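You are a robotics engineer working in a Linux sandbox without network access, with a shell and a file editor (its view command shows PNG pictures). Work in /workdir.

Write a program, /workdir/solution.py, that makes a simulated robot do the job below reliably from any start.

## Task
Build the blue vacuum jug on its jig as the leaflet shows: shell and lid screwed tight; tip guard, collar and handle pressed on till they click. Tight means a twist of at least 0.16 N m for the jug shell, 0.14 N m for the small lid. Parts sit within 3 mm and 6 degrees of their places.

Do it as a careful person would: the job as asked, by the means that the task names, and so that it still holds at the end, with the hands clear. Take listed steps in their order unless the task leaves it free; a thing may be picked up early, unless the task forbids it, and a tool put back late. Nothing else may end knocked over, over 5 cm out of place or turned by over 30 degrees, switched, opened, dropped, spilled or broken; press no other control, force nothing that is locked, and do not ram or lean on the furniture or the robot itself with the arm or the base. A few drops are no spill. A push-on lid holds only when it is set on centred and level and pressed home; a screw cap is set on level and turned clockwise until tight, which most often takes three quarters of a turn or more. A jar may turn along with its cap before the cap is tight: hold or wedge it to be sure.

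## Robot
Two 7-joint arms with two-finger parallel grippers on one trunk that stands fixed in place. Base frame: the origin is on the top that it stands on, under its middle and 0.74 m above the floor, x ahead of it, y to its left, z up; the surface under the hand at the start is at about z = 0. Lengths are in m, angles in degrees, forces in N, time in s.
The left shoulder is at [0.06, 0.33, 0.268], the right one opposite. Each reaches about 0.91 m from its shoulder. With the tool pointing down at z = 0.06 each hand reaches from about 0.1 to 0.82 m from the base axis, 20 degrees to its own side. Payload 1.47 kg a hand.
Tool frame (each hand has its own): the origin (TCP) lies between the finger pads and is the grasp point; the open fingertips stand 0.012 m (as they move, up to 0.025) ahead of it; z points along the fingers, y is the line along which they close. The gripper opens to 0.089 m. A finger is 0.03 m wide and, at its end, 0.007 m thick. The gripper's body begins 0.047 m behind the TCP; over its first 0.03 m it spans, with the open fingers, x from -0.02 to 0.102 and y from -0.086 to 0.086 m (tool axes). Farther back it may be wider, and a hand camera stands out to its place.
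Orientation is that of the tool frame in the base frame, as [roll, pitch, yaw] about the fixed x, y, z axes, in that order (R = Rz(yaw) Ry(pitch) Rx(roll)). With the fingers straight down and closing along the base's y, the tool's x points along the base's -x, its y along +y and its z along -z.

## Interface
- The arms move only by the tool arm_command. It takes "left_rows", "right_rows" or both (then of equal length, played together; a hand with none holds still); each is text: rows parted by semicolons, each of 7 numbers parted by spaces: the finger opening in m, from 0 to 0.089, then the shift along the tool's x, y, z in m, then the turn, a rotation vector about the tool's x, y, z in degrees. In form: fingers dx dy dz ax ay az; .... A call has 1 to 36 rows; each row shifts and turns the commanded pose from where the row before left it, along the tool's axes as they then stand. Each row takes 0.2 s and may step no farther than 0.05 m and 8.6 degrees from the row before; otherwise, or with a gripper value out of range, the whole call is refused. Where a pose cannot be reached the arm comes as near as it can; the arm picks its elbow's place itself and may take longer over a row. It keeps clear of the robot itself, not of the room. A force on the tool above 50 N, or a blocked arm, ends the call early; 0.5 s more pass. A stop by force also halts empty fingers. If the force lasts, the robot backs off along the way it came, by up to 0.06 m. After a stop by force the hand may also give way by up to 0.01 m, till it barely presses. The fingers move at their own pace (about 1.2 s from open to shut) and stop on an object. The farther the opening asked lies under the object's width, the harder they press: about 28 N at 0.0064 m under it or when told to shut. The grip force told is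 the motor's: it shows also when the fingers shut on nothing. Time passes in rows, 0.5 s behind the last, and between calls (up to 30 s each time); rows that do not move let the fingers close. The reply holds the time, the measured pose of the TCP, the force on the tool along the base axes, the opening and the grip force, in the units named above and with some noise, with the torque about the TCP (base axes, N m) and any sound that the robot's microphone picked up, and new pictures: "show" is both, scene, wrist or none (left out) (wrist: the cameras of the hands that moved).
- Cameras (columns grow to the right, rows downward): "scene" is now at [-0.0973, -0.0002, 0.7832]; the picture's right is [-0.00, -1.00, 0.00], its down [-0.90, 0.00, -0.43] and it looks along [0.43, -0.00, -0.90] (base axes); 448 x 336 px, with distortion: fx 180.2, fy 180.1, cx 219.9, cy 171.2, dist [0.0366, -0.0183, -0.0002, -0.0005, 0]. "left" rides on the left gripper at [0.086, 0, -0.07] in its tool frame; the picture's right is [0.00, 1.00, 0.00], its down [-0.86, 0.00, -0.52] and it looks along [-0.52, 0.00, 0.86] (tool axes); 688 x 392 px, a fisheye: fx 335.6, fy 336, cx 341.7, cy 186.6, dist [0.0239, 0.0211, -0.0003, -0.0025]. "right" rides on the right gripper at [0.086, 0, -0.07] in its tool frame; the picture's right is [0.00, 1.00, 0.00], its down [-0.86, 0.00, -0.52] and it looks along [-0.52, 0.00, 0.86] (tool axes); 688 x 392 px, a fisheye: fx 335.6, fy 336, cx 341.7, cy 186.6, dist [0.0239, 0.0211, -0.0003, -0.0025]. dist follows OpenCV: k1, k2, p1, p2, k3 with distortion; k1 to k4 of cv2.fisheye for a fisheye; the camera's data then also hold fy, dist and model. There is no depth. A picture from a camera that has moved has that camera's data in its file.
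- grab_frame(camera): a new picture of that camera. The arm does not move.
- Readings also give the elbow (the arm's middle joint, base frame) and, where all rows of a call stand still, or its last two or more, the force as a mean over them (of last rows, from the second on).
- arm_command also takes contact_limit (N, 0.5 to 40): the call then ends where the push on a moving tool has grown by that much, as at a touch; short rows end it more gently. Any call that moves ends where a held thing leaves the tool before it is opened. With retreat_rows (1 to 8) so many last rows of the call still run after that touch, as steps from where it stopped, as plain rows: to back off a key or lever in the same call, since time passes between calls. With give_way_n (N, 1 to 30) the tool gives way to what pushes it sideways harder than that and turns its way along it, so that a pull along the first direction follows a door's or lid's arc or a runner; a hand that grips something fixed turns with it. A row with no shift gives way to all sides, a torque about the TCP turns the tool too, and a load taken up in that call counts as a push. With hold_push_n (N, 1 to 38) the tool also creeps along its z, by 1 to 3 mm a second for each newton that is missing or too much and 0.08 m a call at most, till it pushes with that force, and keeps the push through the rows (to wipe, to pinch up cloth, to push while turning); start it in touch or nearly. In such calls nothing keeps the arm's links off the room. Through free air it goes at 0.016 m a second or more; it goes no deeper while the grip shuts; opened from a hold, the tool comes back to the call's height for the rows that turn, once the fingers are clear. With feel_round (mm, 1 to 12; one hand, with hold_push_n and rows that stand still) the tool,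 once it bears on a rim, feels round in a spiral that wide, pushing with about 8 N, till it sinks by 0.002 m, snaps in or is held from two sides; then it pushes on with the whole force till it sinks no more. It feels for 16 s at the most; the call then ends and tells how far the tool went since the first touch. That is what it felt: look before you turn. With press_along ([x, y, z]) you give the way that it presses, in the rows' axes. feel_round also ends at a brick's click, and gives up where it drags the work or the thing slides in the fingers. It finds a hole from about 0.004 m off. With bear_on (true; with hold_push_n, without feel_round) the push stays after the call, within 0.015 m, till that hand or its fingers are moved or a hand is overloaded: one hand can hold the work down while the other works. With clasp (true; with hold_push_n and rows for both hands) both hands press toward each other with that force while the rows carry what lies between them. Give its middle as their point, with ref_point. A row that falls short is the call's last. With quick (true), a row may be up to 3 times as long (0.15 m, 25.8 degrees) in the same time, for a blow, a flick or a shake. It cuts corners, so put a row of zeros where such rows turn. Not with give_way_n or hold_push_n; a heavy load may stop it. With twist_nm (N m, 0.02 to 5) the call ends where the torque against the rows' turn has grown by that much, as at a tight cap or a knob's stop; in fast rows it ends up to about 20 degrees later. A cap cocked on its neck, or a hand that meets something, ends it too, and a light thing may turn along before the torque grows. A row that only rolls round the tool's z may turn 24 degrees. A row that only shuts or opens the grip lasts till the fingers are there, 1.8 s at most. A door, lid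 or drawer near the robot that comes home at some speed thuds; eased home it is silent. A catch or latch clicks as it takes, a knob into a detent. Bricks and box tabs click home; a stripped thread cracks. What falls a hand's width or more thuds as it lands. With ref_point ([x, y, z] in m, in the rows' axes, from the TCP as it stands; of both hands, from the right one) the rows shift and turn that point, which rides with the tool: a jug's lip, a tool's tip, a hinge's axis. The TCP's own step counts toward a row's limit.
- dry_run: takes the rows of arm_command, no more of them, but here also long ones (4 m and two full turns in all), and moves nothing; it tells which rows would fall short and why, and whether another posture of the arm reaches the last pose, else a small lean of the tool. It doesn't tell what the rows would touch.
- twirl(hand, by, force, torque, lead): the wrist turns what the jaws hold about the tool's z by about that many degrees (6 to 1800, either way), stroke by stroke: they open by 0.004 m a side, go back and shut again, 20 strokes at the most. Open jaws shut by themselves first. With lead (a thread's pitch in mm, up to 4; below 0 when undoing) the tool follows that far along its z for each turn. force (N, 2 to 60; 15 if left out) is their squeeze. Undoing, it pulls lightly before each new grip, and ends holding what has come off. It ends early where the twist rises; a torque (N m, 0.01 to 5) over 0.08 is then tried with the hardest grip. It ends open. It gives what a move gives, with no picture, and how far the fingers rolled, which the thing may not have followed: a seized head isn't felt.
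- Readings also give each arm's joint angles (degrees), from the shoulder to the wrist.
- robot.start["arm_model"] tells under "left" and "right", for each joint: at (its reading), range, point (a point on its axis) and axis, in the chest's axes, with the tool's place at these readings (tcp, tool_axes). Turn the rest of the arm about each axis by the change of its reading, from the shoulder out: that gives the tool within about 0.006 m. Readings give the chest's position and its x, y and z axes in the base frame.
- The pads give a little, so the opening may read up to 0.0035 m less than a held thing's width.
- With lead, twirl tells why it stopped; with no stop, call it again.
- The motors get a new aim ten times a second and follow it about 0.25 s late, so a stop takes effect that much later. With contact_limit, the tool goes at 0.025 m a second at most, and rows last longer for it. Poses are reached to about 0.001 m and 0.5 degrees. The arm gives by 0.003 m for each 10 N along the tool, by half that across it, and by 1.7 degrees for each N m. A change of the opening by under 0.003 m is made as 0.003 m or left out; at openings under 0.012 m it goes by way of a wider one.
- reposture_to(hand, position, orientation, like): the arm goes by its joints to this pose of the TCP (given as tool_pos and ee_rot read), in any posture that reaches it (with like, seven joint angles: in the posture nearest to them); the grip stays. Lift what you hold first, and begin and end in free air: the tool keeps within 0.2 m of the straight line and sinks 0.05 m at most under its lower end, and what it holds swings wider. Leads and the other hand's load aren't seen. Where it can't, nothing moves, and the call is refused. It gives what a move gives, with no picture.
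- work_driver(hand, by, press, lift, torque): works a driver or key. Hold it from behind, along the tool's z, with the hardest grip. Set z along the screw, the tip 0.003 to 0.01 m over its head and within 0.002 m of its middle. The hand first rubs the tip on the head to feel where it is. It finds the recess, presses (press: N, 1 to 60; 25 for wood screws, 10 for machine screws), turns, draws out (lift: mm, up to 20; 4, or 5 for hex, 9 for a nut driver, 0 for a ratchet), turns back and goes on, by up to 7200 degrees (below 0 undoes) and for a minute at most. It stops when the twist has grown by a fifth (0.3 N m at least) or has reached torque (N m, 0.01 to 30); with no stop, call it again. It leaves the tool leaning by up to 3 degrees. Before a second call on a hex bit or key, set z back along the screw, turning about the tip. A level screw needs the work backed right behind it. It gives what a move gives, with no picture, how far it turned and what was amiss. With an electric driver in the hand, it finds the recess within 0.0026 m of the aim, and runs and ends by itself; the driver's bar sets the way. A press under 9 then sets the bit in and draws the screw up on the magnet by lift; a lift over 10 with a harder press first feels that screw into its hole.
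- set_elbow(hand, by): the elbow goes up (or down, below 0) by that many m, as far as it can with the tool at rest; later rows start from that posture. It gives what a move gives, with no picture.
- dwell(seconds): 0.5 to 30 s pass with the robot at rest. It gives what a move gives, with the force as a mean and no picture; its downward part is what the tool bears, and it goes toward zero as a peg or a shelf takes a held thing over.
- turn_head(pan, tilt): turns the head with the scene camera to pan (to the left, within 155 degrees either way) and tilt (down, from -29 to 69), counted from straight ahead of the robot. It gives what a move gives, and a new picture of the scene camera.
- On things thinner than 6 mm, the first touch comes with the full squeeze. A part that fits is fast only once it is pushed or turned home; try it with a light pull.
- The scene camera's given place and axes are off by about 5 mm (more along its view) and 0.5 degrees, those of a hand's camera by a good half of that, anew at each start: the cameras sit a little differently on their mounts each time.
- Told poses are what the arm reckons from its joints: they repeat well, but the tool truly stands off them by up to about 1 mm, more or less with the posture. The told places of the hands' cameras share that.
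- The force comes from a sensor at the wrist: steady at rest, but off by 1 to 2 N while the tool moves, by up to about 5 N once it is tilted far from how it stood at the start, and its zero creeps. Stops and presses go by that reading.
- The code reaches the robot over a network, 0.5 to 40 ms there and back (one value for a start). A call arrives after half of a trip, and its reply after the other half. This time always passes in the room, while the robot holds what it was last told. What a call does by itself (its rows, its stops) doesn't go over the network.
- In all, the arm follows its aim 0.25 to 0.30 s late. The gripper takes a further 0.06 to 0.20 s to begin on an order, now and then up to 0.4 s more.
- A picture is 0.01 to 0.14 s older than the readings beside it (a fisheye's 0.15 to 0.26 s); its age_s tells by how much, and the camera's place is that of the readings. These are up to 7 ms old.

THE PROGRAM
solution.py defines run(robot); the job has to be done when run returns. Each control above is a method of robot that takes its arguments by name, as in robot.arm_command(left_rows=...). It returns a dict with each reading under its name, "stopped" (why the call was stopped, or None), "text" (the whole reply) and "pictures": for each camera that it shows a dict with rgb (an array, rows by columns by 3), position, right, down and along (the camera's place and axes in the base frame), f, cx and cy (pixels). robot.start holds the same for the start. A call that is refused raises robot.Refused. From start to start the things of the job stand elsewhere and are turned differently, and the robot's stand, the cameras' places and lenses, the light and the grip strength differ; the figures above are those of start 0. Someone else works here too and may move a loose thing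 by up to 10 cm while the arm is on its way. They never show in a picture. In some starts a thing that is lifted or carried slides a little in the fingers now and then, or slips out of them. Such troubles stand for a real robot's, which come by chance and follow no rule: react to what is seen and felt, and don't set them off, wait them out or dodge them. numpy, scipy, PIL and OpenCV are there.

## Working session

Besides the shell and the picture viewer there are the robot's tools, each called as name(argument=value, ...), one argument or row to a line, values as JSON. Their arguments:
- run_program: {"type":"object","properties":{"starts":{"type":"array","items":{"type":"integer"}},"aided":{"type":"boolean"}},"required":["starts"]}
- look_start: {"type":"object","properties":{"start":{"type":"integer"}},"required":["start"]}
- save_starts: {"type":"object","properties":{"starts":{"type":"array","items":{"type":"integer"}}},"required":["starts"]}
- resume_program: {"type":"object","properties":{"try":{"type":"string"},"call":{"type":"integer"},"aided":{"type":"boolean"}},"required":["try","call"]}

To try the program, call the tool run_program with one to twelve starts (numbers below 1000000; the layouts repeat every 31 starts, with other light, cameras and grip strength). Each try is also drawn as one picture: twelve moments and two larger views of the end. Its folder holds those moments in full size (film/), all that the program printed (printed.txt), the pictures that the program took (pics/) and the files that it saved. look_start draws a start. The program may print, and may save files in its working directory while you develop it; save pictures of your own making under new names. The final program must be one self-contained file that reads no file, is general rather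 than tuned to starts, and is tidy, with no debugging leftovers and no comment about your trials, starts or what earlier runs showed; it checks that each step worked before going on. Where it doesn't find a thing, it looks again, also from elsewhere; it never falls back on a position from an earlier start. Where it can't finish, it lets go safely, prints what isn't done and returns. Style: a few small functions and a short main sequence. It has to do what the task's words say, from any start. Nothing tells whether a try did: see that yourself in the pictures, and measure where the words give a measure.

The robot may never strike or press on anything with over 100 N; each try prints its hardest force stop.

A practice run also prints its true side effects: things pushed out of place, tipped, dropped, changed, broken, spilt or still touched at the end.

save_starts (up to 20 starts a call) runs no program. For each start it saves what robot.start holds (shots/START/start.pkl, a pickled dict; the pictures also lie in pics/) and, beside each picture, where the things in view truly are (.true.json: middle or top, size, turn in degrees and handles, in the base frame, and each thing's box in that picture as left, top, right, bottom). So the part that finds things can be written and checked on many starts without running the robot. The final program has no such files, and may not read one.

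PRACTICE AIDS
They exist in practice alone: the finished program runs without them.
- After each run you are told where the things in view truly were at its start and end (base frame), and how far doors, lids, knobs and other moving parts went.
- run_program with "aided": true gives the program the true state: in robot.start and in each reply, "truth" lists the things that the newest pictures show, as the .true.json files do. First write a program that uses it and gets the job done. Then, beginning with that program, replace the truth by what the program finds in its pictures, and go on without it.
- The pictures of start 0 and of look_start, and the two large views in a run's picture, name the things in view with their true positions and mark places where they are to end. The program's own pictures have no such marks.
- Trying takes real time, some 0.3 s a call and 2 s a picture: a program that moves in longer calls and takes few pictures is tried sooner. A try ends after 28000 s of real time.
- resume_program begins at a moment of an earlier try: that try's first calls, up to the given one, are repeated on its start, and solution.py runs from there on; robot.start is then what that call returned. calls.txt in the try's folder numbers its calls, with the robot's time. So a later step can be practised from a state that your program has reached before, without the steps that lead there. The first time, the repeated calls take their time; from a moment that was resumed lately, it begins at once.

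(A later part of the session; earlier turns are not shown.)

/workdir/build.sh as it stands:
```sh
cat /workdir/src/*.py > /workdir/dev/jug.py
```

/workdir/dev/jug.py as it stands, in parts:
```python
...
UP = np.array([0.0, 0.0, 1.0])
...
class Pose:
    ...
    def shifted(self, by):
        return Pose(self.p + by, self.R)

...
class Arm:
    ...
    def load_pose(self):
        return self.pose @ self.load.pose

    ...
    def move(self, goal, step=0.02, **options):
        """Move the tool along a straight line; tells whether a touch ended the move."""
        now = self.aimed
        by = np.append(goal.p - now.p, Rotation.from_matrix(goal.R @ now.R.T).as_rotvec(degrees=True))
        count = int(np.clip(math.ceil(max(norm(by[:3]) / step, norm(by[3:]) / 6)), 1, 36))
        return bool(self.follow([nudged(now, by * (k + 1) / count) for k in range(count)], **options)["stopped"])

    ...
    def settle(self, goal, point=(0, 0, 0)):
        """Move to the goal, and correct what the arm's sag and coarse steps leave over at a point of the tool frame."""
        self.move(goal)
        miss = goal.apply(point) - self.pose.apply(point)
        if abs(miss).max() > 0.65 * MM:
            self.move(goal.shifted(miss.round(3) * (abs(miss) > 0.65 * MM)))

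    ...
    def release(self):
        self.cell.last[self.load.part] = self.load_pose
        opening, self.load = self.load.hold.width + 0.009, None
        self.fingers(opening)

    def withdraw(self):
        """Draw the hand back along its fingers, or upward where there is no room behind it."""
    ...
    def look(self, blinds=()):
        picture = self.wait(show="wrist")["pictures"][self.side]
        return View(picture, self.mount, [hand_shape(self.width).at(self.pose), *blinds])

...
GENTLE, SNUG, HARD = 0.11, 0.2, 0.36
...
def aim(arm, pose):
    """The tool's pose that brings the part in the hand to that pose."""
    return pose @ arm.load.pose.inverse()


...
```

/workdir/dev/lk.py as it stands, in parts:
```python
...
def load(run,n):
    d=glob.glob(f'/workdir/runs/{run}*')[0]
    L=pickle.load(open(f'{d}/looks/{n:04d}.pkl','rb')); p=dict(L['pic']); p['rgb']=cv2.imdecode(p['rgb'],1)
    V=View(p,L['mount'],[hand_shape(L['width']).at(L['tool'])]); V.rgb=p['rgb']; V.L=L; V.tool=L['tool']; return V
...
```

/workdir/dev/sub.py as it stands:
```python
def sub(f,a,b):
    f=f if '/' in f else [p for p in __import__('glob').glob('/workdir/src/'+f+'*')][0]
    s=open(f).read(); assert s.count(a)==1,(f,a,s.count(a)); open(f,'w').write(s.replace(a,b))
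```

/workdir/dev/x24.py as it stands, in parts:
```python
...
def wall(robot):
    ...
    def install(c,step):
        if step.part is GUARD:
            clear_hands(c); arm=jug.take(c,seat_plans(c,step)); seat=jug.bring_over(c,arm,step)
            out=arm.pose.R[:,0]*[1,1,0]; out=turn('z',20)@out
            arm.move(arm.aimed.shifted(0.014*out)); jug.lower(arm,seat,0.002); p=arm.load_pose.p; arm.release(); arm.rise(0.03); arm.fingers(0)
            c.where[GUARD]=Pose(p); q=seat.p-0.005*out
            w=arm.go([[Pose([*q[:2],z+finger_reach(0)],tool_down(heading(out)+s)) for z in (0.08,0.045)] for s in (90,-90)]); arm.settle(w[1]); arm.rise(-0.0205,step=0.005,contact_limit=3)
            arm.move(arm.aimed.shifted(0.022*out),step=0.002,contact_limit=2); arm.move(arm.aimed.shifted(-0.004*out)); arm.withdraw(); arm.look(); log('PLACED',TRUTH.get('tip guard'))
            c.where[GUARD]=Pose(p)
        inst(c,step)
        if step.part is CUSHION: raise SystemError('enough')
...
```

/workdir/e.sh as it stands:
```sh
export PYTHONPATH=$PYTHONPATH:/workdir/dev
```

```bash
cd /workdir && cp dev/final_candidate3.py solution.py; awk '/=== STEP lid/{f=1} f' runs/099_start417/log.txt | grep -v " rep \|'show'" | cut -c1-215 | tail -95; grep -v "    \. " runs/098_start417/log.txt | cut -c1-250 | head -24
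```

```text
670  489s === STEP lid
670  490s take lid left lean 0 rest 0 0 cost 0.0 [ 74.  -9.   0. 151.   0.  38. -76.]
671  492s    . arm l 2  1028.4 [0.3304, 0.3603, 0.3598] [179.8, 0.0, -0.2] q7 -6.4 F [0.2, -0.9, 0.8] M [0.14, 0.03, 0.02] w 0.0723 0.0 
676  500s close_look lid [0.49, 0.83] [160.6  -8.    0. ] t0.0 y30.4 | err [ 5.6  4.  -0.3] truth t0 y30.0
677  501s    . arm l 1  1035.7 [0.1604, -0.0073, 0.0928] [180.0, 0.1, -149.9] q7 -77.5 F [0.2, -1.0, 0.6] M [0.15, 0.02, 0.02] w 0.0723 0.1 
678  504s    . arm l 6 {'contact_limit': 8} 1038.4 [0.1602, -0.0077, 0.0411] [180.0, 0.1, -149.9] q7 -76.3 F [0.2, -0.7, 0.8] M [0.1, 0.01, 0.02] w 0.0723 0.0 
679  505s    . arm l 1  1039.1 [0.1603, -0.0077, 0.0382] [180.0, 0.1, -149.9] q7 -76.1 F [0.1, -1.0, 1.1] M [0.13, -0.01, 0.03] w 0.0723 0.0 
680  506s close_look lid [0.43, 0.5] [160.8  -7.8   0. ] t0.0 y30.4 | err [ 5.8  4.2 -0.3] truth t0 y30.0
681  507s    . arm l 1  1040.7 [0.1602, -0.0076, 0.0379] [180.0, 0.1, -149.9] q7 -76.1 F [0.1, -0.6, 0.7] M [0.1, 0.0, 0.03] w 0.0723 0.0 
682  509s    . arm l 2  1042.8 [0.1602, -0.0076, 0.038] [180.0, 0.1, -149.6] q7 -75.8 F [0.3, -0.5, 0.8] M [0.08, 0.02, 0.02] w 0.0591 16.1 
684  513s    . arm l 4  1044.9 [0.1601, -0.0081, 0.0535] [180.0, 0.1, -149.6] q7 -76.4 F [0.2, -0.9, 0.3] M [0.14, 0.03, 0.02] w 0.0591 17.0 
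685  514s    . arm l 4  1046.2 [0.1607, -0.007, 0.0983] [180.0, 0.1, -149.6] q7 -76.5 F [0.0, -0.8, 0.3] M [0.12, -0.01, 0.02] w 0.0591 16.4 
692  530s    . arm l 3 {'contact_limit': 6} 1057.2 [0.2795, 0.1119, 0.2376] [179.9, 0.0, 81.3] q7 125.9 F [0.0, -0.8, 0.5] M [0.13, -0.01, 0.03] w 0.0591 16.8 
693  532s refit lid [0.4, 0.8, 0.79] moved [0.3 0.5 0.1] [ 0. -0.  0.] | err [-0.9 -7.4 -0.3] truth t0 y-99.0
693  532s line_up [0.91] [279.8 109.8 172.3] t0.0 y-98.5 shift [ 0.1 -1.5  0. ]
694  534s    . arm l 1  1059.2 [0.2789, 0.1105, 0.2306] [179.8, 0.0, 81.3] q7 126.1 F [-0.1, -0.9, 0.4] M [0.14, -0.02, 0.03] w 0.0591 16.7 
695  540s    . arm l 8 {'contact_limit': 4} 1061.5 [0.2796, 0.11, 0.214] [179.9, 0.0, 81.4] q7 125.9 F [0.5, -0.3, 1.0] M [0.13, 0.08, 0.03] w 0.0591 16.3 ["stopped in row 8 (left hand): the force on the tool change
695  540s lower -0.4
696  575s    . arm l 30 {'hold_push_n': 5, 'twist_nm': 0.1} 1068.0 [0.2802, 0.1099, 0.2117] [180.0, -0.1, -98.6] q7 -39.0 F [-1.7, 0.1, 3.9] M [0.09, 0.18, 0.05] w 0.0591 17.1 
697  586s    . arm l 8 {'hold_push_n': 1, 'give_way_n': 1} 1070.2 [0.2802, 0.1102, 0.2117] [180.0, -0.1, -98.5] q7 -38.9 F [-1.0, -1.5, 0.6] M [0.12, 0.14, 0.02] w 0.0591 16.0 
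698  589s    . arm l 2  1071.3 [0.2802, 0.1102, 0.2117] [-179.9, -0.1, -98.5] q7 -38.9 F [0.2, -0.9, 0.8] M [0.15, 0.02, 0.01] w 0.0681 0.1 
699  591s    . arm l 2  1072.2 [0.2803, 0.1099, 0.2357] [-179.9, -0.1, -98.5] q7 -39.1 F [0.1, -0.7, 0.7] M [0.11, 0.02, 0.02] w 0.0681 0.0 
700  593s    . arm l 12  1075.2 [0.2802, 0.11, 0.236] [-179.9, 0.0, 81.4] q7 122.2 F [-0.2, -1.0, 0.5] M [0.16, -0.03, 0.02] w 0.0681 0.0 
701  594s    . arm l 2  1076.1 [0.2803, 0.1097, 0.2111] [-179.9, -0.1, 81.4] q7 122.1 F [-0.2, -0.7, 0.7] M [0.11, -0.03, 0.02] w 0.0681 0.1 
702  602s    . arm l 2  1078.0 [0.2803, 0.1097, 0.2114] [-179.9, 0.0, 81.4] q7 122.1 F [-0.2, -0.7, 0.8] M [0.14, -0.02, 0.02] w 0.0591 16.5 
703  640s    . arm l 30 {'hold_push_n': 5, 'twist_nm': 0.1} 1085.0 [0.28, 0.11, 0.2097] [-179.9, -0.1, -81.3] q7 -27.2 F [-0.7, -0.2, 1.5] M [0.06, 0.02, -0.02] w 0.0591 16.4 ['stopped in row 28 (left hand): the tor
704  644s    . arm l 1 {'hold_push_n': 5} 1085.8 [0.2802, 0.1101, 0.2097] [-179.9, -0.1, -81.7] q7 -27.6 F [-0.7, 0.1, 3.3] M [0.15, -0.02, 0.05] w 0.0591 17.0 
705  648s    . arm l 1 {'hold_push_n': 5} 1086.5 [0.2804, 0.1101, 0.2097] [180.0, -0.1, -82.6] q7 -28.5 F [-1.2, 0.8, 5.3] M [0.18, 0.07, 0.14] w 0.0591 17.0 
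706  652s    . arm l 1 {'hold_push_n': 5} 1087.3 [0.2805, 0.11, 0.2096] [180.0, -0.1, -83.6] q7 -29.4 F [-1.5, 1.0, 5.0] M [0.14, 0.04, 0.16] w 0.0591 17.0 
707  656s    . arm l 1 {'hold_push_n': 5} 1088.0 [0.2806, 0.1099, 0.2096] [-180.0, -0.1, -84.8] q7 -30.5 F [-1.4, 0.5, 5.5] M [0.22, 0.04, 0.17] w 0.0591 17.1 
708  659s    . arm l 1 {'hold_push_n': 5} 1088.7 [0.2806, 0.1098, 0.2096] [-180.0, -0.1, -85.5] q7 -31.2 F [-1.3, 0.5, 5.4] M [0.23, 0.05, 0.17] w 0.0591 17.0 
709  662s    . arm l 1 {'hold_push_n': 5} 1089.5 [0.2805, 0.1096, 0.2097] [180.0, 0.0, -86.8] q7 -32.3 F [-1.1, 0.9, 5.4] M [0.17, 0.07, 0.16] w 0.0591 16.9 
710  665s    . arm l 1 {'hold_push_n': 5} 1090.2 [0.2806, 0.1096, 0.2097] [179.9, 0.0, -87.6] q7 -33.0 F [-1.2, 0.9, 5.5] M [0.18, 0.06, 0.16] w 0.0591 16.6 
711  668s    . arm l 1 {'hold_push_n': 5} 1090.9 [0.2805, 0.1096, 0.2097] [179.9, 0.0, -88.8] q7 -34.1 F [-0.7, 0.2, 3.4] M [0.14, 0.02, 0.18] w 0.0591 16.3 
712  671s    . arm l 1 {'hold_push_n': 5} 1091.7 [0.2807, 0.1096, 0.2097] [179.9, 0.0, -89.5] q7 -34.8 F [-1.1, 0.7, 5.4] M [0.16, 0.06, 0.2] w 0.0591 16.9 
713  674s    . arm l 1 {'hold_push_n': 5} 1092.4 [0.2808, 0.1097, 0.2097] [179.8, -0.1, -90.4] q7 -35.7 F [-1.4, 0.7, 5.6] M [0.15, 0.04, 0.2] w 0.0591 16.3 
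714  676s    . arm l 1 {'hold_push_n': 5} 1093.2 [0.28, 0.1095, 0.2096] [-179.9, 0.0, -91.6] q7 -36.4 F [-0.6, 0.8, 5.2] M [0.17, 0.15, 0.21] w 0.0591 17.0 
715  679s    . arm l 1 {'hold_push_n': 5} 1093.9 [0.2804, 0.1097, 0.2096] [-180.0, -0.1, -92.5] q7 -37.5 F [-0.7, 0.7, 5.1] M [0.19, 0.09, 0.23] w 0.0591 16.0 
716  682s    . arm l 1 {'hold_push_n': 5} 1094.6 [0.2805, 0.1097, 0.2096] [179.9, -0.1, -93.6] q7 -38.5 F [-1.1, 0.9, 5.2] M [0.16, 0.04, 0.23] w 0.0591 16.7 
717  684s    . arm l 1 {'hold_push_n': 5} 1095.4 [0.2806, 0.1097, 0.2096] [179.9, -0.1, -94.4] q7 -39.4 F [-1.3, 1.1, 5.3] M [0.16, 0.0, 0.25] w 0.0591 16.7 
718  687s    . arm l 1 {'hold_push_n': 5} 1096.1 [0.2806, 0.1097, 0.2096] [179.9, -0.1, -95.5] q7 -40.4 F [-1.3, 1.2, 5.4] M [0.15, -0.01, 0.24] w 0.0591 16.8 
719  690s    . arm l 1 {'hold_push_n': 5} 1096.8 [0.2806, 0.1096, 0.2096] [179.9, -0.1, -96.6] q7 -41.3 F [-1.0, 1.0, 5.7] M [0.18, 0.02, 0.26] w 0.0591 16.2 
720  692s    . arm l 1 {'hold_push_n': 5} 1097.6 [0.2805, 0.1096, 0.2096] [179.9, -0.1, -97.5] q7 -42.1 F [-0.5, 0.4, 3.8] M [0.15, 0.0, 0.27] w 0.0591 16.9 
721  694s    . arm l 1 {'hold_push_n': 5} 1098.3 [0.2806, 0.1096, 0.2096] [179.9, -0.1, -98.6] q7 -43.2 F [-0.9, 0.8, 5.5] M [0.19, 0.05, 0.27] w 0.0591 16.9 
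722  697s    . arm l 1 {'hold_push_n': 5} 1099.0 [0.2805, 0.1098, 0.2095] [179.9, -0.1, -99.5] q7 -43.9 F [-0.5, 0.2, 3.5] M [0.16, 0.08, 0.26] w 0.0591 16.4 
723  699s    . arm l 1 {'hold_push_n': 5} 1099.8 [0.2806, 0.1099, 0.2095] [179.9, -0.2, -100.5] q7 -44.9 F [-1.2, 0.7, 5.0] M [0.14, 0.06, 0.27] w 0.0591 17.3 
724  702s    . arm l 1 {'hold_push_n': 5} 1100.5 [0.2804, 0.1099, 0.2095] [180.0, -0.1, -101.6] q7 -45.8 F [-2.1, 0.4, 5.3] M [0.13, 0.2, 0.27] w 0.0591 16.6 
725  705s    . arm l 1 {'hold_push_n': 5} 1101.3 [0.2806, 0.1101, 0.2094] [179.9, -0.2, -102.4] q7 -46.7 F [-1.7, 0.4, 5.4] M [0.18, 0.05, 0.27] w 0.0591 17.1 
726  708s    . arm l 1 {'hold_push_n': 5} 1102.0 [0.2804, 0.1102, 0.2094] [180.0, -0.1, -103.4] q7 -47.4 F [-2.1, 0.3, 5.5] M [0.14, 0.21, 0.31] w 0.0591 17.1 
727  711s    . arm l 1 {'hold_push_n': 5} 1102.7 [0.2805, 0.1103, 0.2094] [180.0, -0.2, -104.1] q7 -48.2 F [-1.8, 0.1, 5.2] M [0.16, 0.02, 0.48] w 0.0591 16.3 
728  719s    . arm l 8 {'hold_push_n': 1, 'give_way_n': 1} 1104.9 [0.28, 0.1105, 0.2094] [-179.9, -0.3, -103.2] q7 -47.3 F [0.3, -0.9, 0.6] M [0.13, 0.01, 0.16] w 0.0591 16.5 
729  721s    . arm l 2  1106.2 [0.28, 0.1105, 0.2093] [-179.9, -0.3, -103.2] q7 -47.3 F [0.0, -0.7, 0.9] M [0.1, -0.01, 0.02] w 0.0681 0.0 
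730  722s    . arm l 3  1107.4 [0.2795, 0.1103, 0.2212] [-179.9, -0.3, -103.3] q7 -47.3 F [-0.1, -0.7, 0.3] M [0.12, -0.03, 0.02] w 0.0681 0.1 
731  723s    . arm l 3  1108.5 [0.2795, 0.1101, 0.2671] [-179.8, -0.3, -103.2] q7 -47.6 F [0.1, -1.0, 0.5] M [0.16, 0.01, 0.01] w 0.0681 0.1 
732  725s inspect lid True [0.84] [-0.8  0.1 -0.7] t1.3 y-3.7 | err [-2.  -6.7 -0.7] truth t0 y-103.0
737  732s    . arm l 2  1118.6 [0.3055, 0.1829, 0.2331] [-179.9, -15.1, -151.1] q7 -132.8 F [0.7, -0.7, 1.0] M [0.14, 0.06, -0.01] w 0.0888 0.0 
746  746s handle_turn 7.38 [0.75, 0.81, 0.81, 0.52] [287.9 164.8  66.6] t1.1 y-95.7 | err [ 0.2 -1.1 -0.9] truth t0 y-97.0
746  746s PRINT the jug stands turned by 7 degrees
746  747s take lid left lean 0 rest 0 0 cost 0.0 [ 45. -33.   0. 140.   0.  73.  -6.]
747  750s    . arm l 2  1134.4 [0.2799, 0.1689, 0.2374] [180.0, 0.0, 78.8] q7 113.6 F [0.1, -0.6, 0.6] M [0.09, 0.01, 0.02] w 0.072 0.0 
750  755s close_look lid [0.22, 0.86] [279.8 109.6 172.3] t0.0 y-103.2 | err [-2.2 -7.4 -0.1] truth t0 y-103.0
750  755s PRINT jug: it is not where it was
755  762s    . arm l 2  1149.1 [0.306, 0.1823, 0.2329] [179.9, -15.1, -151.4] q7 -132.8 F [0.1, -0.5, 1.1] M [0.1, -0.04, 0.01] w 0.0888 0.1 
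764  777s handle_turn 7.51 [0.76, 0.72, 0.77, 0.44] [287.7 164.9  66.9] t1.0 y-95.5 | err [ 0.4 -1.  -0.6] truth t0 y-97.0
764  777s PRINT the jug stands turned by 8 degrees
764  777s take lid left lean 0 rest 0 0 cost 0.0 [ 83. -39. -30. 139. -19.  77.   1.]
765  780s    . arm l 2  1165.1 [0.2806, 0.1682, 0.2364] [179.9, 0.0, 78.7] q7 113.5 F [0.0, -0.8, 0.5] M [0.12, -0.01, 0.03] w 0.072 0.2 
768  786s close_look lid [0.86, 0.87] [279.9 109.7 172.3] t0.0 y-102.7 | err [-2.1 -7.3 -0.1] truth t0 y-103.0
769  787s    . arm l 1  1171.3 [0.2799, 0.109, 0.2649] [180.0, 0.1, -62.5] q7 0.0 F [-0.1, -0.8, 0.6] M [0.12, -0.03, 0.03] w 0.072 0.1 
770  789s    . arm l 6 {'contact_limit': 8} 1173.9 [0.2797, 0.1091, 0.2127] [180.0, 0.1, -62.6] q7 -0.3 F [0.0, -0.8, 0.7] M [0.13, -0.01, 0.03] w 0.072 0.0 
771  790s    . arm l 1  1174.6 [0.2808, 0.1094, 0.2098] [180.0, 0.1, -62.6] q7 -0.5 F [0.0, -1.0, 0.2] M [0.16, -0.02, 0.03] w 0.072 0.0 
772  791s    . arm l 1  1175.4 [0.2796, 0.109, 0.2098] [180.0, 0.0, -62.5] q7 0.3 F [-0.1, -0.9, 0.4] M [0.15, -0.04, 0.03] w 0.072 0.1 
773  792s close_look lid [0.44, 0.62] [279.5 109.8 172.3] t0.0 y-102.7 | err [-2.5 -7.2 -0.1] truth t0 y-103.0
774  793s    . arm l 1  1177.0 [0.2795, 0.1089, 0.2098] [180.0, 0.0, -62.6] q7 0.3 F [0.0, -1.0, 0.4] M [0.16, -0.02, 0.03] w 0.072 0.1 
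775  793s    . arm l 1  1177.7 [0.2803, 0.1102, 0.2098] [180.0, 0.0, -62.5] q7 0.1 F [0.1, -0.9, 0.4] M [0.14, -0.01, 0.03] w 0.072 0.1 
776  801s    . arm l 2  1179.8 [0.28, 0.1101, 0.2099] [180.0, 0.0, -62.4] q7 0.2 F [-0.2, -1.1, 0.4] M [0.13, 0.03, 0.07] w 0.0591 16.5 
778  815s    . arm l 8 {'hold_push_n': 1, 'give_way_n': 1} 1182.7 [0.28, 0.1101, 0.2099] [180.0, 0.0, -62.4] q7 0.2 F [-0.4, -1.0, 1.0] M [0.17, -0.02, 0.08] w 0.0591 16.7 
779  818s    . arm l 1  1183.5 [0.28, 0.1101, 0.2099] [180.0, 0.0, -61.7] q7 0.8 F [-0.1, -0.7, 0.4] M [0.09, -0.03, -0.02] w 0.0591 17.1 
780  821s    . arm l 1  1184.2 [0.2799, 0.11, 0.2099] [-180.0, 0.0, -60.8] q7 1.6 F [0.1, -0.9, 0.7] M [0.14, 0.0, -0.02] w 0.0591 16.9 
781  824s    . arm l 1  1184.9 [0.2799, 0.11, 0.2099] [180.0, 0.0, -59.8] q7 2.4 F [-0.1, -0.9, 0.5] M [0.14, -0.03, -0.02] w 0.0591 16.6 
782  827s    . arm l 1  1185.7 [0.2799, 0.11, 0.2099] [-180.0, 0.0, -58.9] q7 3.2 F [-0.2, -0.7, 0.8] M [0.11, -0.03, -0.02] w 0.0591 16.9 
783  830s    . arm l 1  1186.4 [0.2799, 0.11, 0.2099] [180.0, 0.0, -57.7] q7 4.3 F [-0.1, -1.1, 0.7] M [0.16, -0.04, -0.01] w 0.0591 16.7 
784  834s    . arm l 1  1187.1 [0.2799, 0.1101, 0.2099] [180.0, 0.0, -56.8] q7 5.1 F [0.1, -0.9, 0.8] M [0.14, -0.01, -0.02] w 0.0591 16.8 
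785  836s    . arm l 1  1187.9 [0.2799, 0.1101, 0.2099] [180.0, 0.0, -55.8] q7 5.9 F [0.0, -0.9, 0.8] M [0.15, -0.02, -0.02] w 0.0591 16.9 
786  839s    . arm l 2  1189.0 [0.2799, 0.1101, 0.2099] [180.0, 0.0, -55.8] q7 5.9 F [0.0, -0.8, 0.7] M [0.13, -0.01, 0.03] w 0.0681 0.0 
787  840s    . arm l 3  1190.2 [0.2799, 0.1101, 0.2216] [180.0, 0.0, -55.8] q7 5.8 F [0.0, -0.9, 0.4] M [0.14, -0.01, 0.02] w 0.0681 0.1 
788  841s    . arm l 3  1191.3 [0.2794, 0.1105, 0.2673] [180.0, -0.1, -55.8] q7 6.0 F [0.1, -0.7, 0.6] M [0.11, -0.01, 0.03] w 0.0681 0.1 
793  850s    . arm l 2  1200.6 [0.3054, 0.1828, 0.2332] [-179.8, -15.1, -151.3] q7 -132.9 F [0.5, -0.6, 1.1] M [0.13, 0.02, 0.0] w 0.0888 0.1 
802  867s handle_turn 0.35 [0.79, 0.86, 0.96, 0.43] [281.  165.4  66.8] t1.0 y-89.1 | err [ 0.5 -1.7 -0.7] truth t0 y-90.0
804  872s PRINT the jug is built
804  872s END
206    1s take tip guard right lean 0 rest 0 0 cost 0.0 [56. 52.  0. 63. -0. 65. -4.]
210    8s close_look tip guard [0.26, 0.96] [441.6 234.6   0. ] t0.0 y0.0 | err [-0.4  1.6 -0.4] truth t0 y-170.0
214   12s close_look tip guard [0.35, 0.71] [441.2 234.1   0. ] t0.0 y0.0 | err [-0.8  1.1 -0.4] truth t0 y-170.0
225   29s refit tip guard [0.67, 0.7, 0.7] moved [0. 0. 0.] [ 0. -0. -0.] | err [ 0.   0.5 -0.1] truth t0 y-170.0
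225   29s line_up [0.81] [279.6 111.4  22.5] t0.0 y-0.5 shift [-0.1  0.   0. ]
228   34s lower 0.1
239   50s PLACED {'name': 'tip guard', 'centre': [0.282, 0.125, 0.028], 'size': [0.015, 0.015, 0.011], 'yaw': -168.0, 'tilt': 0, 'foot_top_z': [0.022, 0.033]}
239   50s === STEP tip guard
253   74s scan tip guard at [0.28 0.11 0.04] h0.04 [0.66, 0.55, 0.33, 0.3] [281.8 125.5  21.4] t2.2 y23.9 | err [-0.2  0.3 -1.1] truth t0 y-168.0
266  100s scan tip guard at [0.28 0.13 0.02] h0.015 [0.67, 0.66, 0.66, 0.66] [281.7 125.2  21.9] t1.8 y-87.7 | err [-0.2  0.1 -0.5] truth t0 y-168.0
269  106s recover tip guard [281.8 125.1  21.9] t0.0 y-37.5
269  109s take tip guard right lean 0 rest 0 0 cost 0.0 [ 64.  15.   0. 118.  -0.  47. -19.]
273  118s close_look tip guard [0.13, 0.97] [280.6 126.6  21.9] t0.0 y-37.5 | err [-1.4  1.6 -0.5] truth t0 y-168.0
277  124s close_look tip guard [0.25, 0.87] [280.6 125.6  21.9] t0.0 y-37.5 | err [-1.4  0.6 -0.5] truth t0 y-168.0
285  138s refit tip guard [0.46, 0.8, 0.78] moved [-0.1 -0.2 -0.5] [0. 0. 0.] | err [-0.5 -0.   0.5] truth t0 y168.0
285  138s line_up [0.8] [278.9 110.8  22.5] t0.0 y-60.5 shift [-0.8 -0.6  0. ]
287  142s lower 0.6
312  173s inspect tip guard True [0.95] [ 0.2 -0.9 -2. ] t2.9 y0.0 | err [-1.6  0.3 -2. ] truth t0 y165.0
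314  176s === STEP cushion
314  179s take cushion left lean 0 rest 0 0 cost 0.0 [-86. -42.  30. 174.  27.  47.  -2.]
318  187s close_look cushion [0.25, 0.97] [161.  530.2   0. ] t0.0 y-30.0 | err [ 1.  -0.8 -0.2] truth t0 y5.0
322  191s close_look cushion [0.84, 0.83] [161.2 530.4   0. ] t0.0 y-30.0 | err [ 1.2 -0.6 -0.2] truth t0 y5.0
336  213s refit cushion [0.65, 0.76, 0.79] moved [-0.2 -0.2 -0.2] [ 0.  0. -0.] | err [-0.1  0.   0.3] truth t0 y-116.0
336  213s line_up [0.77] [279.5 109.6  22. ] t0.0 y-150.5 shift [-0.2 -1.7  0. ]
```

```bash
cd /workdir && . ./e.sh && cat > dev/t75.py <<'EOF'
import pickle,glob,sys
sys.path.insert(0,'/workdir/dev'); import jug
for run in sorted(sum([glob.glob(f'/workdir/runs/{p}*') for p in sys.argv[1:]],[])):
    seq=[];last=None
    for f in sorted(glob.glob(run+'/looks/*.pkl')):
        d=pickle.load(open(f,'rb'))
        if 'trim ring' not in d['built'] and d['by']!='inspect': continue
        T=d['truth']; on=lambda n: n in T and abs(T[n]['centre'][0]-.28)<.02 and T[n]['centre'][2]>.1 or n=='small base cap' and n in T
        if 'shell' not in d['built']: continue
        g=lambda n: int(T[n]['yaw']) if on(n) else '.'
        cur=(g('small base cap'),g('spout collar'),g('small lid'))
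        if d['by'] in('inspect','line_up') : seq.append(f"{d['by'][0]}{len(d['built'])}:{cur[0]}/{cur[1]}/{cur[2]}")
    print(run[-12:],' '.join(seq))
EOF
python dev/t75.py 099 096 091 092 086 087 088
```

```text
086_start368 i6:85/./. i6:86/./. l7:86/-90/. i8:86/-90/. l8:86/-90/. i9:86/-90/. l9:86/-90/. i9:86/-90/. l10:86/-90/-90 i11:85/-91/-90
086_start369 i6:-154/./. i6:-154/./. l7:-154/-89/. i8:-154/-89/. l8:-154/-89/. i9:-155/-89/. l9:-155/-89/. i9:-155/-89/. l10:-155/-89/-90 i11:-155/-89/-91
086_start370 i6:-95/./. i6:-95/./. l7:-95/-89/. l8:-95/-89/. i9:-95/-89/. l9:-95/-89/. i9:-95/-89/. l10:-95/-89/-90 i11:-95/-89/-90
086_start371 i6:146/./. i6:145/./. l7:145/./. i8:145/./. l8:145/./. i9:145/./. l9:145/./.
086_start372 i6:26/./. i6:26/./. l7:26/-90/. i8:26/-90/. l8:26/-90/. i9:26/-90/. l9:26/-90/. i9:26/-90/. l10:26/-90/-90 i11:25/-90/-90
086_start373 i6:85/./. i6:86/./. l7:86/-89/. i8:86/-88/. l8:86/-88/. i9:86/-88/. l9:86/-88/. i9:86/-88/. l10:86/-88/-90 i11:85/-89/-91
086_start374 i6:85/./. i6:85/./. l7:85/./. i8:86/./. l8:86/./. i9:86/./. l9:86/./. l9:86/./. i9:86/./. l10:86/./. i11:85/./.
086_start375 i6:-95/./. i6:-95/./. l7:-95/./. i8:-94/./. l8:-94/./. i9:-95/./. l9:-95/./. i9:-95/./.
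086_start376 i6:26/./. i6:26/./. l7:26/-91/. i8:26/-90/. l8:26/-90/. i9:26/-90/. l9:26/-90/. i9:26/-90/. l10:26/-90/-90 i11:25/-91/-92
086_start377 i6:25/./. i6:26/./. l7:26/-91/. i8:26/-90/. l8:26/-90/. i9:26/-90/. l9:26/-90/. i9:26/-90/. l10:26/-90/-90 i11:26/-90/-89
086_start378 i6:145/./. i6:145/./. l7:145/./. i8:146/./. l8:146/./. i9:145/./. l9:145/./. i9:145/./. l10:145/./. i11:145/./.
086_start379 i6:-155/./. i6:-154/./. l7:-154/-86/. i8:-154/-89/. l8:-154/-89/. i9:-154/-89/. l9:-154/-89/. i9:-154/-89/. l10:-154/-89/-90 i11:-155/-89/-90
087_start380 i6:25/./. i6:25/./. l7:25/-89/. i8:26/-89/. l8:26/-89/. i9:26/-89/. l9:26/-89/. i9:26/-89/. l10:26/-89/-91 i11:25/-89/-91
087_start381 i6:146/./. i6:146/./. l7:146/-91/. i8:146/-90/. l8:146/-90/. i9:146/-90/. l9:146/-90/. i9:146/-90/. l10:146/-90/-90 i11:146/-90/-90
087_start382 i6:25/./. i6:25/./. l7:25/-91/. i8:25/-91/. l8:25/-91/. i9:26/-90/. l9:26/-90/. i9:26/-90/. l10:26/-90/-90 i11:25/-91/-90
087_start383 i6:146/./. i6:146/./. l7:146/-90/. i8:146/-89/. l8:146/-89/. i9:146/-89/. l9:146/-89/. i9:146/-89/. l10:146/-89/-90 i11:145/-90/-90
087_start384 i6:-35/./. i6:-34/./. l7:-34/-91/. i8:-34/-91/. l8:-34/-91/. i9:-34/-90/. l9:-34/-90/. i9:-34/-90/. l10:-34/-90/-90 i11:-35/-91/-91
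087_start385 i6:145/./. i6:145/./. l7:145/-91/. i8:146/-91/. l8:146/-91/. i9:146/-91/. l9:146/-91/. i9:146/-91/. l10:146/-91/-90 i11:145/-92/-90
087_start386 i6:-154/./. i6:-154/./. l7:-154/-90/. i8:-154/-90/. l8:-154/-90/. i9:-154/-90/. l9:-154/-90/. i9:-154/-90/. l10:-154/-90/-90 i11:-154/-90/-90
087_start387 i6:-35/./. i6:-34/./. l7:-34/./. i8:-34/./. l8:-34/./. i9:-34/./. l9:-34/./. i9:-34/./. l10:-34/./. i11:-35/./.
087_start388 i6:-154/./. i6:-154/./. l7:-154/-87/. i8:-154/-90/.
087_start389 i6:145/./. i6:145/./. l7:145/-91/. i8:146/-91/. l8:146/-91/. i9:146/-91/. l9:146/-91/. i9:146/-91/. l10:146/-91/-90 i11:145/-91/-92
087_start390 i6:-35/./. i6:-35/./. l7:-35/-90/. i8:-34/-90/. l8:-34/-90/. i9:-35/-90/. l9:-35/-90/. i9:-35/-90/. l10:-35/-90/-90 i11:-34/-89/-89
087_start391 i6:-35/./. i6:-34/./. l7:-34/-89/. i8:-34/-90/. l8:-34/-90/. i9:-35/-90/. l9:-35/-90/. i9:-35/-90/. l10:-35/-90/-90 i11:-34/-90/-89
088_start388 l8:-154/-90/. i9:-154/-90/. l9:-154/-90/. i9:-154/-90/. l10:-154/-90/-90 i11:-154/-90/-91
091_start417 i6:-155/./. i6:-154/./. l7:-154/-90/. i8:-154/-90/. l8:-154/-90/. i9:-154/-90/. l9:-154/-90/. i9:-154/-90/. l10:-154/-90/-90 i11:-155/-91/-91
091_start423 i6:25/./. i6:26/./. l7:26/-90/. i8:26/-90/.
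092_start412 
092_start417 
092_start422 
092_start423 
096_start417 l7:-154/-98/. i8:-154/-99/. l8:-154/-99/. i9:-155/-99/. l9:-155/-99/. i9:-155/-99/. l10:-155/-99/-99 i11:-155/-99/-101
099_start417 l7:-154/-98/. l7:-154/-98/. i8:-154/-96/. l8:-154/-96/. i9:-154/-95/. l9:-154/-95/. i9:-154/-95/. l10:-154/-95/-99 i11:-155/-97/-103
```

```bash
cd /workdir && . ./e.sh && sed -n '/^228 .*lower/,/PLACED/p' runs/098_start417/log.txt | cut -c1-260; cat > /tmp/ed4.py <<'EOF'
from sub import sub
sub('6','GENTLE, SNUG, HARD = 0.11,','GENTLE, SNUG, HARD = 0.13,')
sub('7','for allowed in (1.5, 2, 2.5, 3):','for allowed in np.linspace(1.5, 3, 6):')
EOF
python /tmp/ed4.py; sh build.sh
```

```text
228   34s lower 0.1
229   36s    . arm r 2  391.3 [0.2818, 0.125, 0.049] [179.9, 0.1, 59.3] q7 5.3 F [0.7, -0.8, 0.2] M [0.08, 0.1, 0.0] w 0.024 0.0 
230   37s    . arm r 2  392.3 [0.2815, 0.1244, 0.0795] [179.9, 0.1, 59.3] q7 5.3 F [0.8, -0.5, -0.4] M [0.06, 0.12, 0.0] w 0.024 0.1 
231   38s    . arm r 2  393.6 [0.2826, 0.1245, 0.0795] [179.9, 0.1, 59.3] q7 5.3 F [0.9, -0.5, -0.2] M [0.07, 0.14, 0.01] w 0.0 22.0 
232   40s    . rep r 1  395.8 [0.2783, 0.1065, 0.1046] [-179.9, 0.1, -10.8] q7 73.6 F [0.8, -0.3, -0.2] M [0.03, 0.11, 0.0] w 0.0 21.3 
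233   41s    . arm r 2  396.7 [0.2785, 0.1063, 0.0693] [-179.9, 0.0, -10.7] q7 74.3 F [1.0, -0.9, 0.1] M [0.13, 0.15, 0.01] w 0.0 21.8 
234   44s    . arm r 5 {'contact_limit': 3} 398.5 [0.2786, 0.1067, 0.0505] [-179.9, 0.1, -10.7] q7 74.3 F [0.4, -0.7, 0.9] M [0.06, 0.09, 0.01] w 0.0 22.0 ["stopped in row 5 (right hand): the force on the tool changed by as much as was asked; the commanded pos
235   45s    . arm r 11 {'contact_limit': 2} 399.6 [0.2792, 0.108, 0.0506] [-179.9, 0.1, -10.7] q7 74.4 F [0.6, -0.1, 0.3] M [0.01, 0.09, 0.0] w 0.0 21.5 ["stopped in row 3 (right hand): the force on the tool changed by as much as was asked; the commanded pose
236   47s    . arm r 1  400.3 [0.278, 0.1035, 0.0505] [-179.9, 0.1, -10.7] q7 74.2 F [0.8, -0.5, -0.3] M [0.06, 0.11, 0.0] w 0.0 21.6 
237   48s    . arm r 3  401.5 [0.2781, 0.1038, 0.0615] [-179.9, 0.1, -10.7] q7 74.2 F [0.7, -0.2, 0.0] M [0.01, 0.1, -0.01] w 0.0 21.8 
238   49s    . arm r 3  402.6 [0.2781, 0.1042, 0.1079] [-179.8, 0.0, -10.7] q7 74.2 F [0.8, -0.3, -0.4] M [0.03, 0.11, 0.0] w 0.0 22.0 
239   50s    . arm r 1 {'show': 'wrist'} 403.4 [0.2782, 0.1042, 0.1076] [-179.9, 0.1, -10.7] q7 74.2 F [0.8, -0.4, -0.2] M [0.04, 0.12, 0.0] w 0.0 22.3 
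239   50s PLACED {'name': 'tip guard', 'centre': [0.282, 0.125, 0.028], 'size': [0.015, 0.015, 0.011], 'yaw': -168.0, 'tilt': 0, 'foot_top_z': [0.022, 0.033]}
```

```bash
cd /workdir && . ./e.sh && python - <<'EOF'
import re
s=open('/workdir/dev/x24.py').read()
a=s.index("            arm.move(arm.aimed.shifted(0.014*out))"); b=s.index("; arm.withdraw(); arm.look()")
s=s[:a]+"            arm.settle(jug.aim(arm,seat.shifted(0.0285*out+0.0075*UP))); p=arm.load_pose.p*[1,1,0]+0.022*UP; arm.release()"+s[b:]
open('/workdir/dev/x24.py','w').write(s)
EOF
cp dev/x24.py solution.py
```

```text
(no output)
```

resume_program(
  try="091_start417",
  call=214,
  aided=true,
)

```text
start 417: the program ran to its end; ended at 675 s after 217 calls; force stops 0; side effects: none; picture: runs/100_start417/film.png
truly, at the start (base frame, m): small base cap middle [0.325, 0.287, 0.01], turned -95.0 degrees; rubber cushion middle [0.165, 0.473, 0.006], turned 32.0 degrees; glass liner middle [0.414, 0.488, 0.068], turned -117.0 degrees; neck gasket middle [0.291, 0.561, 0.006], turned 89.0 degrees; trim ring middle [0.347, -0.375, 0.002], turned 138.0 degrees; short strainer middle [0.168, 0.203, 0.021], turned -24.0 degrees; tip guard middle [0.442, 0.233, 0.006], turned -170.0 degrees; jug shell middle [0.418, 0.104, 0.043], turned 28.0 degrees; spout collar middle [0.303, -0.059, 0.018], turned -126.0 degrees; jug handle middle [0.415, -0.151, 0.064], turned 90.0 degrees; small lid middle [0.12, -0.205, 0.016], turned 28.0 degrees; leaflet middle [0.584, 0.11, 0.133], turned -90.0 degrees
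truly, at the end (base frame, m): small base cap middle [0.28, 0.11, 0.022], turned -150.0 degrees; rubber cushion middle [0.28, 0.11, 0.028], turned -117.0 degrees; glass liner middle [0.414, 0.488, 0.068], turned -117.0 degrees; neck gasket middle [0.291, 0.561, 0.006], turned 89.0 degrees; trim ring middle [0.347, -0.375, 0.002], turned 138.0 degrees; short strainer middle [0.168, 0.203, 0.021], turned -24.0 degrees; tip guard middle [0.28, 0.11, 0.028], turned 175.0 degrees; jug shell middle [0.481, -0.309, 0.068], turned 130.0 degrees; spout collar middle [0.303, -0.059, 0.018], turned -126.0 degrees; jug handle middle [0.415, -0.151, 0.064], turned 90.0 degrees; small lid middle [0.155, -0.012, 0.016], turned 30.0 degrees; leaflet middle [0.584, 0.11, 0.133], turned -90.0 degrees
drawing the tip guard into the open
moving the tip guard to a free place
EXC SystemError('enough')
```

```bash
cd /workdir && cp dev/final_candidate3.py solution.py; grep -v "    \. " runs/100_start417/log.txt | cut -c1-220 | head -60
```

```text
206    2s take tip guard right lean 0 rest 0 0 cost 0.0 [56. 52.  0. 63. -0. 65. -4.]
210    9s close_look tip guard [0.3, 0.96] [441.4 234.2   0. ] t0.0 y0.0 | err [-0.6  1.2 -0.4] truth t0 y-170.0
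214   14s close_look tip guard [0.64, 0.74] [441.1 234.    0. ] t0.0 y0.0 | err [-0.9  1.  -0.4] truth t0 y-170.0
224   30s refit tip guard [0.77, 0.81, 0.81] moved [ 0. -0. -0.] [ 0.  0. -0.] | err [-0.3  0.5 -0. ] truth t0 y-170.0
224   30s line_up [0.79] [279.6 111.6  22.5] t0.0 y-0.5 shift [-0.1  0.3  0. ]
230   38s PLACED {'name': 'tip guard', 'centre': [0.286, 0.138, 0.028], 'size': [0.015, 0.015, 0.011], 'yaw': -166.0, 'tilt': 0, 'foot_top_z': [0.022, 0.033]}
230   38s === STEP tip guard
244   63s scan tip guard at [0.28 0.11 0.04] h0.04 [0.66, 0.55, 0.54, 0.53] [286.1 138.7  21.5] t3.8 y-54.4 | err [ 0.2  0.4 -1. ] truth t0 y-166.0
257   90s scan tip guard at [0.29 0.14 0.02] h0.015 [0.65, 0.64, 0.64, 0.64] [285.8 138.2  21.7] t2.4 y-30.1 | err [-0.1  0.1 -0.7] truth t0 y-166.0
260   97s recover tip guard [285.9 138.1  21.7] t0.0 y-44.9
260  103s restage tip guard False [285.9 138.1  21.7] t0.0 y-44.9
263  110s PRINT drawing the tip guard into the open
281  139s scan tip guard at [0.28 0.11 0.04] h0.04 [0.66, 0.65, 0.56, 0.46] [287.7 132.6  21.8] t3.4 y110.8 | err [ 0.6  0.3 -0.7] truth t0 y-166.0
294  165s scan tip guard at [0.29 0.13 0.02] h0.015 [0.67, 0.67, 0.67, 0.67] [287.3 132.   21.4] t2.6 y-145.1 | err [ 0.5 -0.1 -1. ] truth t0 y-166.0
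297  172s recover tip guard [287.5 131.9  21.4] t0.0 y-37.6
297  178s PRINT moving the tip guard to a free place
297  178s take tip guard right lean 50 rest 0 0 cost 1.7 [ 52.  18.   0. 160. -21. -48.   1.]
304  191s close_look tip guard [0.26, 0.91] [287.  133.2  21.4] t0.0 y-37.6 | err [-0.   1.2 -1. ] truth t0 y-166.0
308  196s close_look tip guard [0.59, 0.71] [285.7 132.8  21.4] t0.0 y-37.6 | err [-1.3  0.8 -1. ] truth t0 y-166.0
316  212s refit tip guard [0.73, 0.61, 0.59] moved [-0. -0. -0.] [-0. -0. -0.] | err [ 0.1  0.8 -0.3] truth t0 y-158.0
320  219s lower -0.5
323  223s restage tip guard True [380.  251.4   0. ] t0.0 y-30.0
329  233s take tip guard left lean 0 rest 0 0 cost 0.0 [ 14. -12.   0. 156.   0.  36.   4.]
333  240s close_look tip guard [0.57, 0.87] [379.3 251.1   0. ] t0.0 y-30.0 | err [ 0.3 -0.9 -0.5] truth t0 y-158.0
337  245s close_look tip guard [0.59, 0.81] [378.9 251.2   0. ] t0.0 y-30.0 | err [-0.1 -0.8 -0.5] truth t0 y-158.0
347  260s refit tip guard [0.68, 0.68, 0.68] moved [ 0. -0. -0.] [-0.  0. -0.] | err [-0.7 -0.  -0.3] truth t0 y171.0
347  260s line_up [0.74] [280.  109.1  22.5] t0.0 y-60.5 shift [ 0.3 -2.3  0. ]
350  265s lower 0.0
372  299s inspect tip guard True [0.91] [-1.1 -0.1 -1.8] t5.2 y0.0 | err [-0.2  0.6 -1.8] truth t0 y175.0
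374  302s === STEP cushion
374  305s take cushion left lean 0 rest 0 0 cost 0.0 [-86. -42.  30. 174.  27.  47.  -2.]
378  313s close_look cushion [0.3, 0.92] [161.1 530.3   0. ] t0.0 y-30.0 | err [ 1.1 -0.7 -0.2] truth t0 y5.0
382  318s close_look cushion [0.71, 0.81] [161.2 530.1   0. ] t0.0 y-30.0 | err [ 1.2 -0.9 -0.2] truth t0 y5.0
395  341s refit cushion [0.43, 0.67, 0.65] moved [-0.  -0.5  0.2] [ 0. -0.  0.] | err [-0.1  0.2 -0.4] truth t0 y-116.0
395  341s line_up [0.78] [280.4 109.2  22. ] t0.0 y-150.5 shift [ 0.7 -2.2  0. ]
397  344s lower 0.3
399  363s lower -0.6
412  387s inspect cushion True [0.87] [ 0.4 -1.  -0.9] t1.4 y0.1 | err [-0.4 -0.3 -1.1] truth t0 y-117.0
414  389s Traceback (most recent call last):
  File "/workdir/dev/harness.py", line 103, in go
    try: jug.run(robot)
         ~~~~~~~^^^^^^^
  File "/workdir/dev/jug.py", line 2194, in run
    install(cell, step)
    ~~~~~~~^^^^^^^^^^^^
  File "/workdir/dev/harness.py", line 100, in <lambda>
    jug.install=lambda c,s: None if s.part in c.built else inst(c,s)
                                                           ~~~~^^^^^
  File "solution.py", line 17, in install
    if step.part is CUSHION: raise SystemError('enough')
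                             ^^^^^^^^^^^^^^^^^^^^^^^^^^^
SystemError: enough

414  389s END
```

```bash
cd /workdir && sh build.sh && awk 'length>120' dev/jug.py; python -m pyflakes dev/jug.py 2>/dev/null; cp dev/jug.py solution.py && cp dev/jug.py dev/final_candidate4.py && python -c "import solution" && diff dev/final_candidate3.py solution.py
```

```text
1280c1280
<     def look_around(self, point, distance):
---
>     def look_around(self, point, distance, subject=None):
1291c1291
<                     views.append(arm.look(self.blinds()))
---
>                     views.append(arm.look(self.blinds(subject)))
1370c1370
< SNUG, HARD = 0.2, 0.36
---
> GENTLE, SNUG, HARD = 0.13, 0.2, 0.36
1408a1409,1412
>     def shuts_freely(self, tool, solids):
>         """Whether the fingers come from above, stay off the bench, and get none of the solids between them."""
>         return tool.tilt > 115 and self.headroom(tool) > -MM and gap(hand_balls(self.width)[:PADS], tool, solids) > 0
> 
1541,1543c1545,1546
<     """Turn on by single degrees; tells whether the thread came to a hard stop, or stayed snug as the pads slid.
<     A snug lid is not turned past its heading, as that could drive the shell on, and the handle with it."""
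<     twists, last = [0], STEP_OF[LID].seats(arm.cell.where[JIG])[0].yaw
---
>     """Turn on by single degrees; tells whether the thread came to a hard stop, or stayed snug as the pads slid."""
>     twists = [0]
1545,1546d1547
<         if arm.load.part is LID and twists[-1] > SNUG and -20 < wrap(arm.load_pose.yaw - last) < 1:
<             break
1623,1624c1624,1626
<     Step(GUARD, Hold(0.004, 0.0148), 0.032, 0.023, 0.0225, (set_on, press)),
<     Step(CUSHION, Hold(0.003, 0.0348, squeeze=0.0018), 0.034, 0.0345, 0.022, (stir_on, tamp), pushed_by=(0.019, 0)),
---
>     Step(GUARD, Hold(0.004, 0.0148), 0.032, 0.023, 0.0225, (set_on, press), base=CAP),
>     Step(CUSHION, Hold(0.003, 0.0348, squeeze=0.0018), 0.034, 0.0345, 0.022, (stir_on, tamp), base=CAP,
>          pushed_by=(0.019, 0)),
1675,1677c1677,1682
<     grips = [(load, where[load.part] @ load.pose.inverse()) for load in loads]
<     grips = [(load, taking(tool)) for load, tool in grips if tool.tilt > 115 and load.hold.headroom(tool) > -MM]
<     if not grips:
---
>     if not loads:
>         return []
>     part, hold, near = loads[0].part, loads[0].hold, around(cell, loads[0], where)
>     loads = [load for load in loads if hold.shuts_freely(where[part] @ load.pose.inverse(), near)]
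>     ways, opening = [taking(where[part] @ load.pose.inverse()) for load in loads], hold.opening
>     if not ways:
1679,1680d1683
<     loads, ways = zip(*grips)
<     part, opening, near = loads[0].part, loads[0].hold.opening, around(cell, loads[0], where)
2131a2135,2174
> def handle_turn(cell):
>     """How far pictures show the handle turned clockwise from its place, about the jug's axis."""
>     jig = cell.where[JIG]
>     seat = STEP_OF[HANDLE].seats(jig)[0]
>     views = cell.look_around(HANDLE.middle(seat), 0.2, HANDLE)
>     pose = slide(HANDLE.shape, [seat.spun(angle, jig.p) for angle in range(-20, 21)], square(MM, MM / 2), views)
>     pose = fit_all(HANDLE.shape, pose, views) if views else pose
>     if agreed(HANDLE, pose, views) < 0.4:
>         raise Trouble("the handle is not seen on the jug")
>     cell.where[HANDLE] = pose
>     return wrap(heading(seat.p - jig.p) - heading(HANDLE.middle(pose) - jig.p))
> 
> 
> def turn_jug(cell, degrees):
>     """Turn the whole jug by its lid, as far as the jig has play for it, and too gently to undo a thread."""
>     arm = take(cell, seat_plans(cell, STEP_OF[LID]))
>     cell.where[LID] = arm.load_pose
>     arm.ease()
>     slack = arm.reading("moment")[2]
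>     for _ in range(int(abs(degrees))):
>         if abs(arm.reading("moment")[2] - slack) < GENTLE:
>             arm.twist(cell.where[JIG].p, np.sign(degrees))
>     let_go(arm)
> 
> 
> def square_up(cell):
>     """The jug may have turned along with its lid. Turn it back till the handle is seen in its place."""
>     for allowed in np.linspace(1.5, 3, 6):
>         try:
>             clear_hands(cell)
>             off = handle_turn(cell)
>             if abs(off) < allowed:
>                 return
>             print(f"the jug stands turned by {off:.0f} degrees")
>             turn_jug(cell, -off)
>         except Trouble as trouble:
>             print(f"jug: {trouble}")
>     raise Trouble("the jug is not seen to stand square on its jig")
> 
> 
2151a2195,2196
>         square_up(cell)
>         outcome = "the jug is built"
2153c2198,2199
<         print(f"giving up: {trouble}")
---
>         left = [step.part.name for step in STEPS if step.part not in cell.built]
>         outcome = f"giving up: {trouble}; not done: {', '.join([*left, 'the last check of its heading'])}"
2155,2156c2201
<     left = [step.part.name for step in STEPS if step.part not in cell.built]
<     print("not done: " + ", ".join(left) if left else "the jug is built")
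---
>     print(outcome)
```

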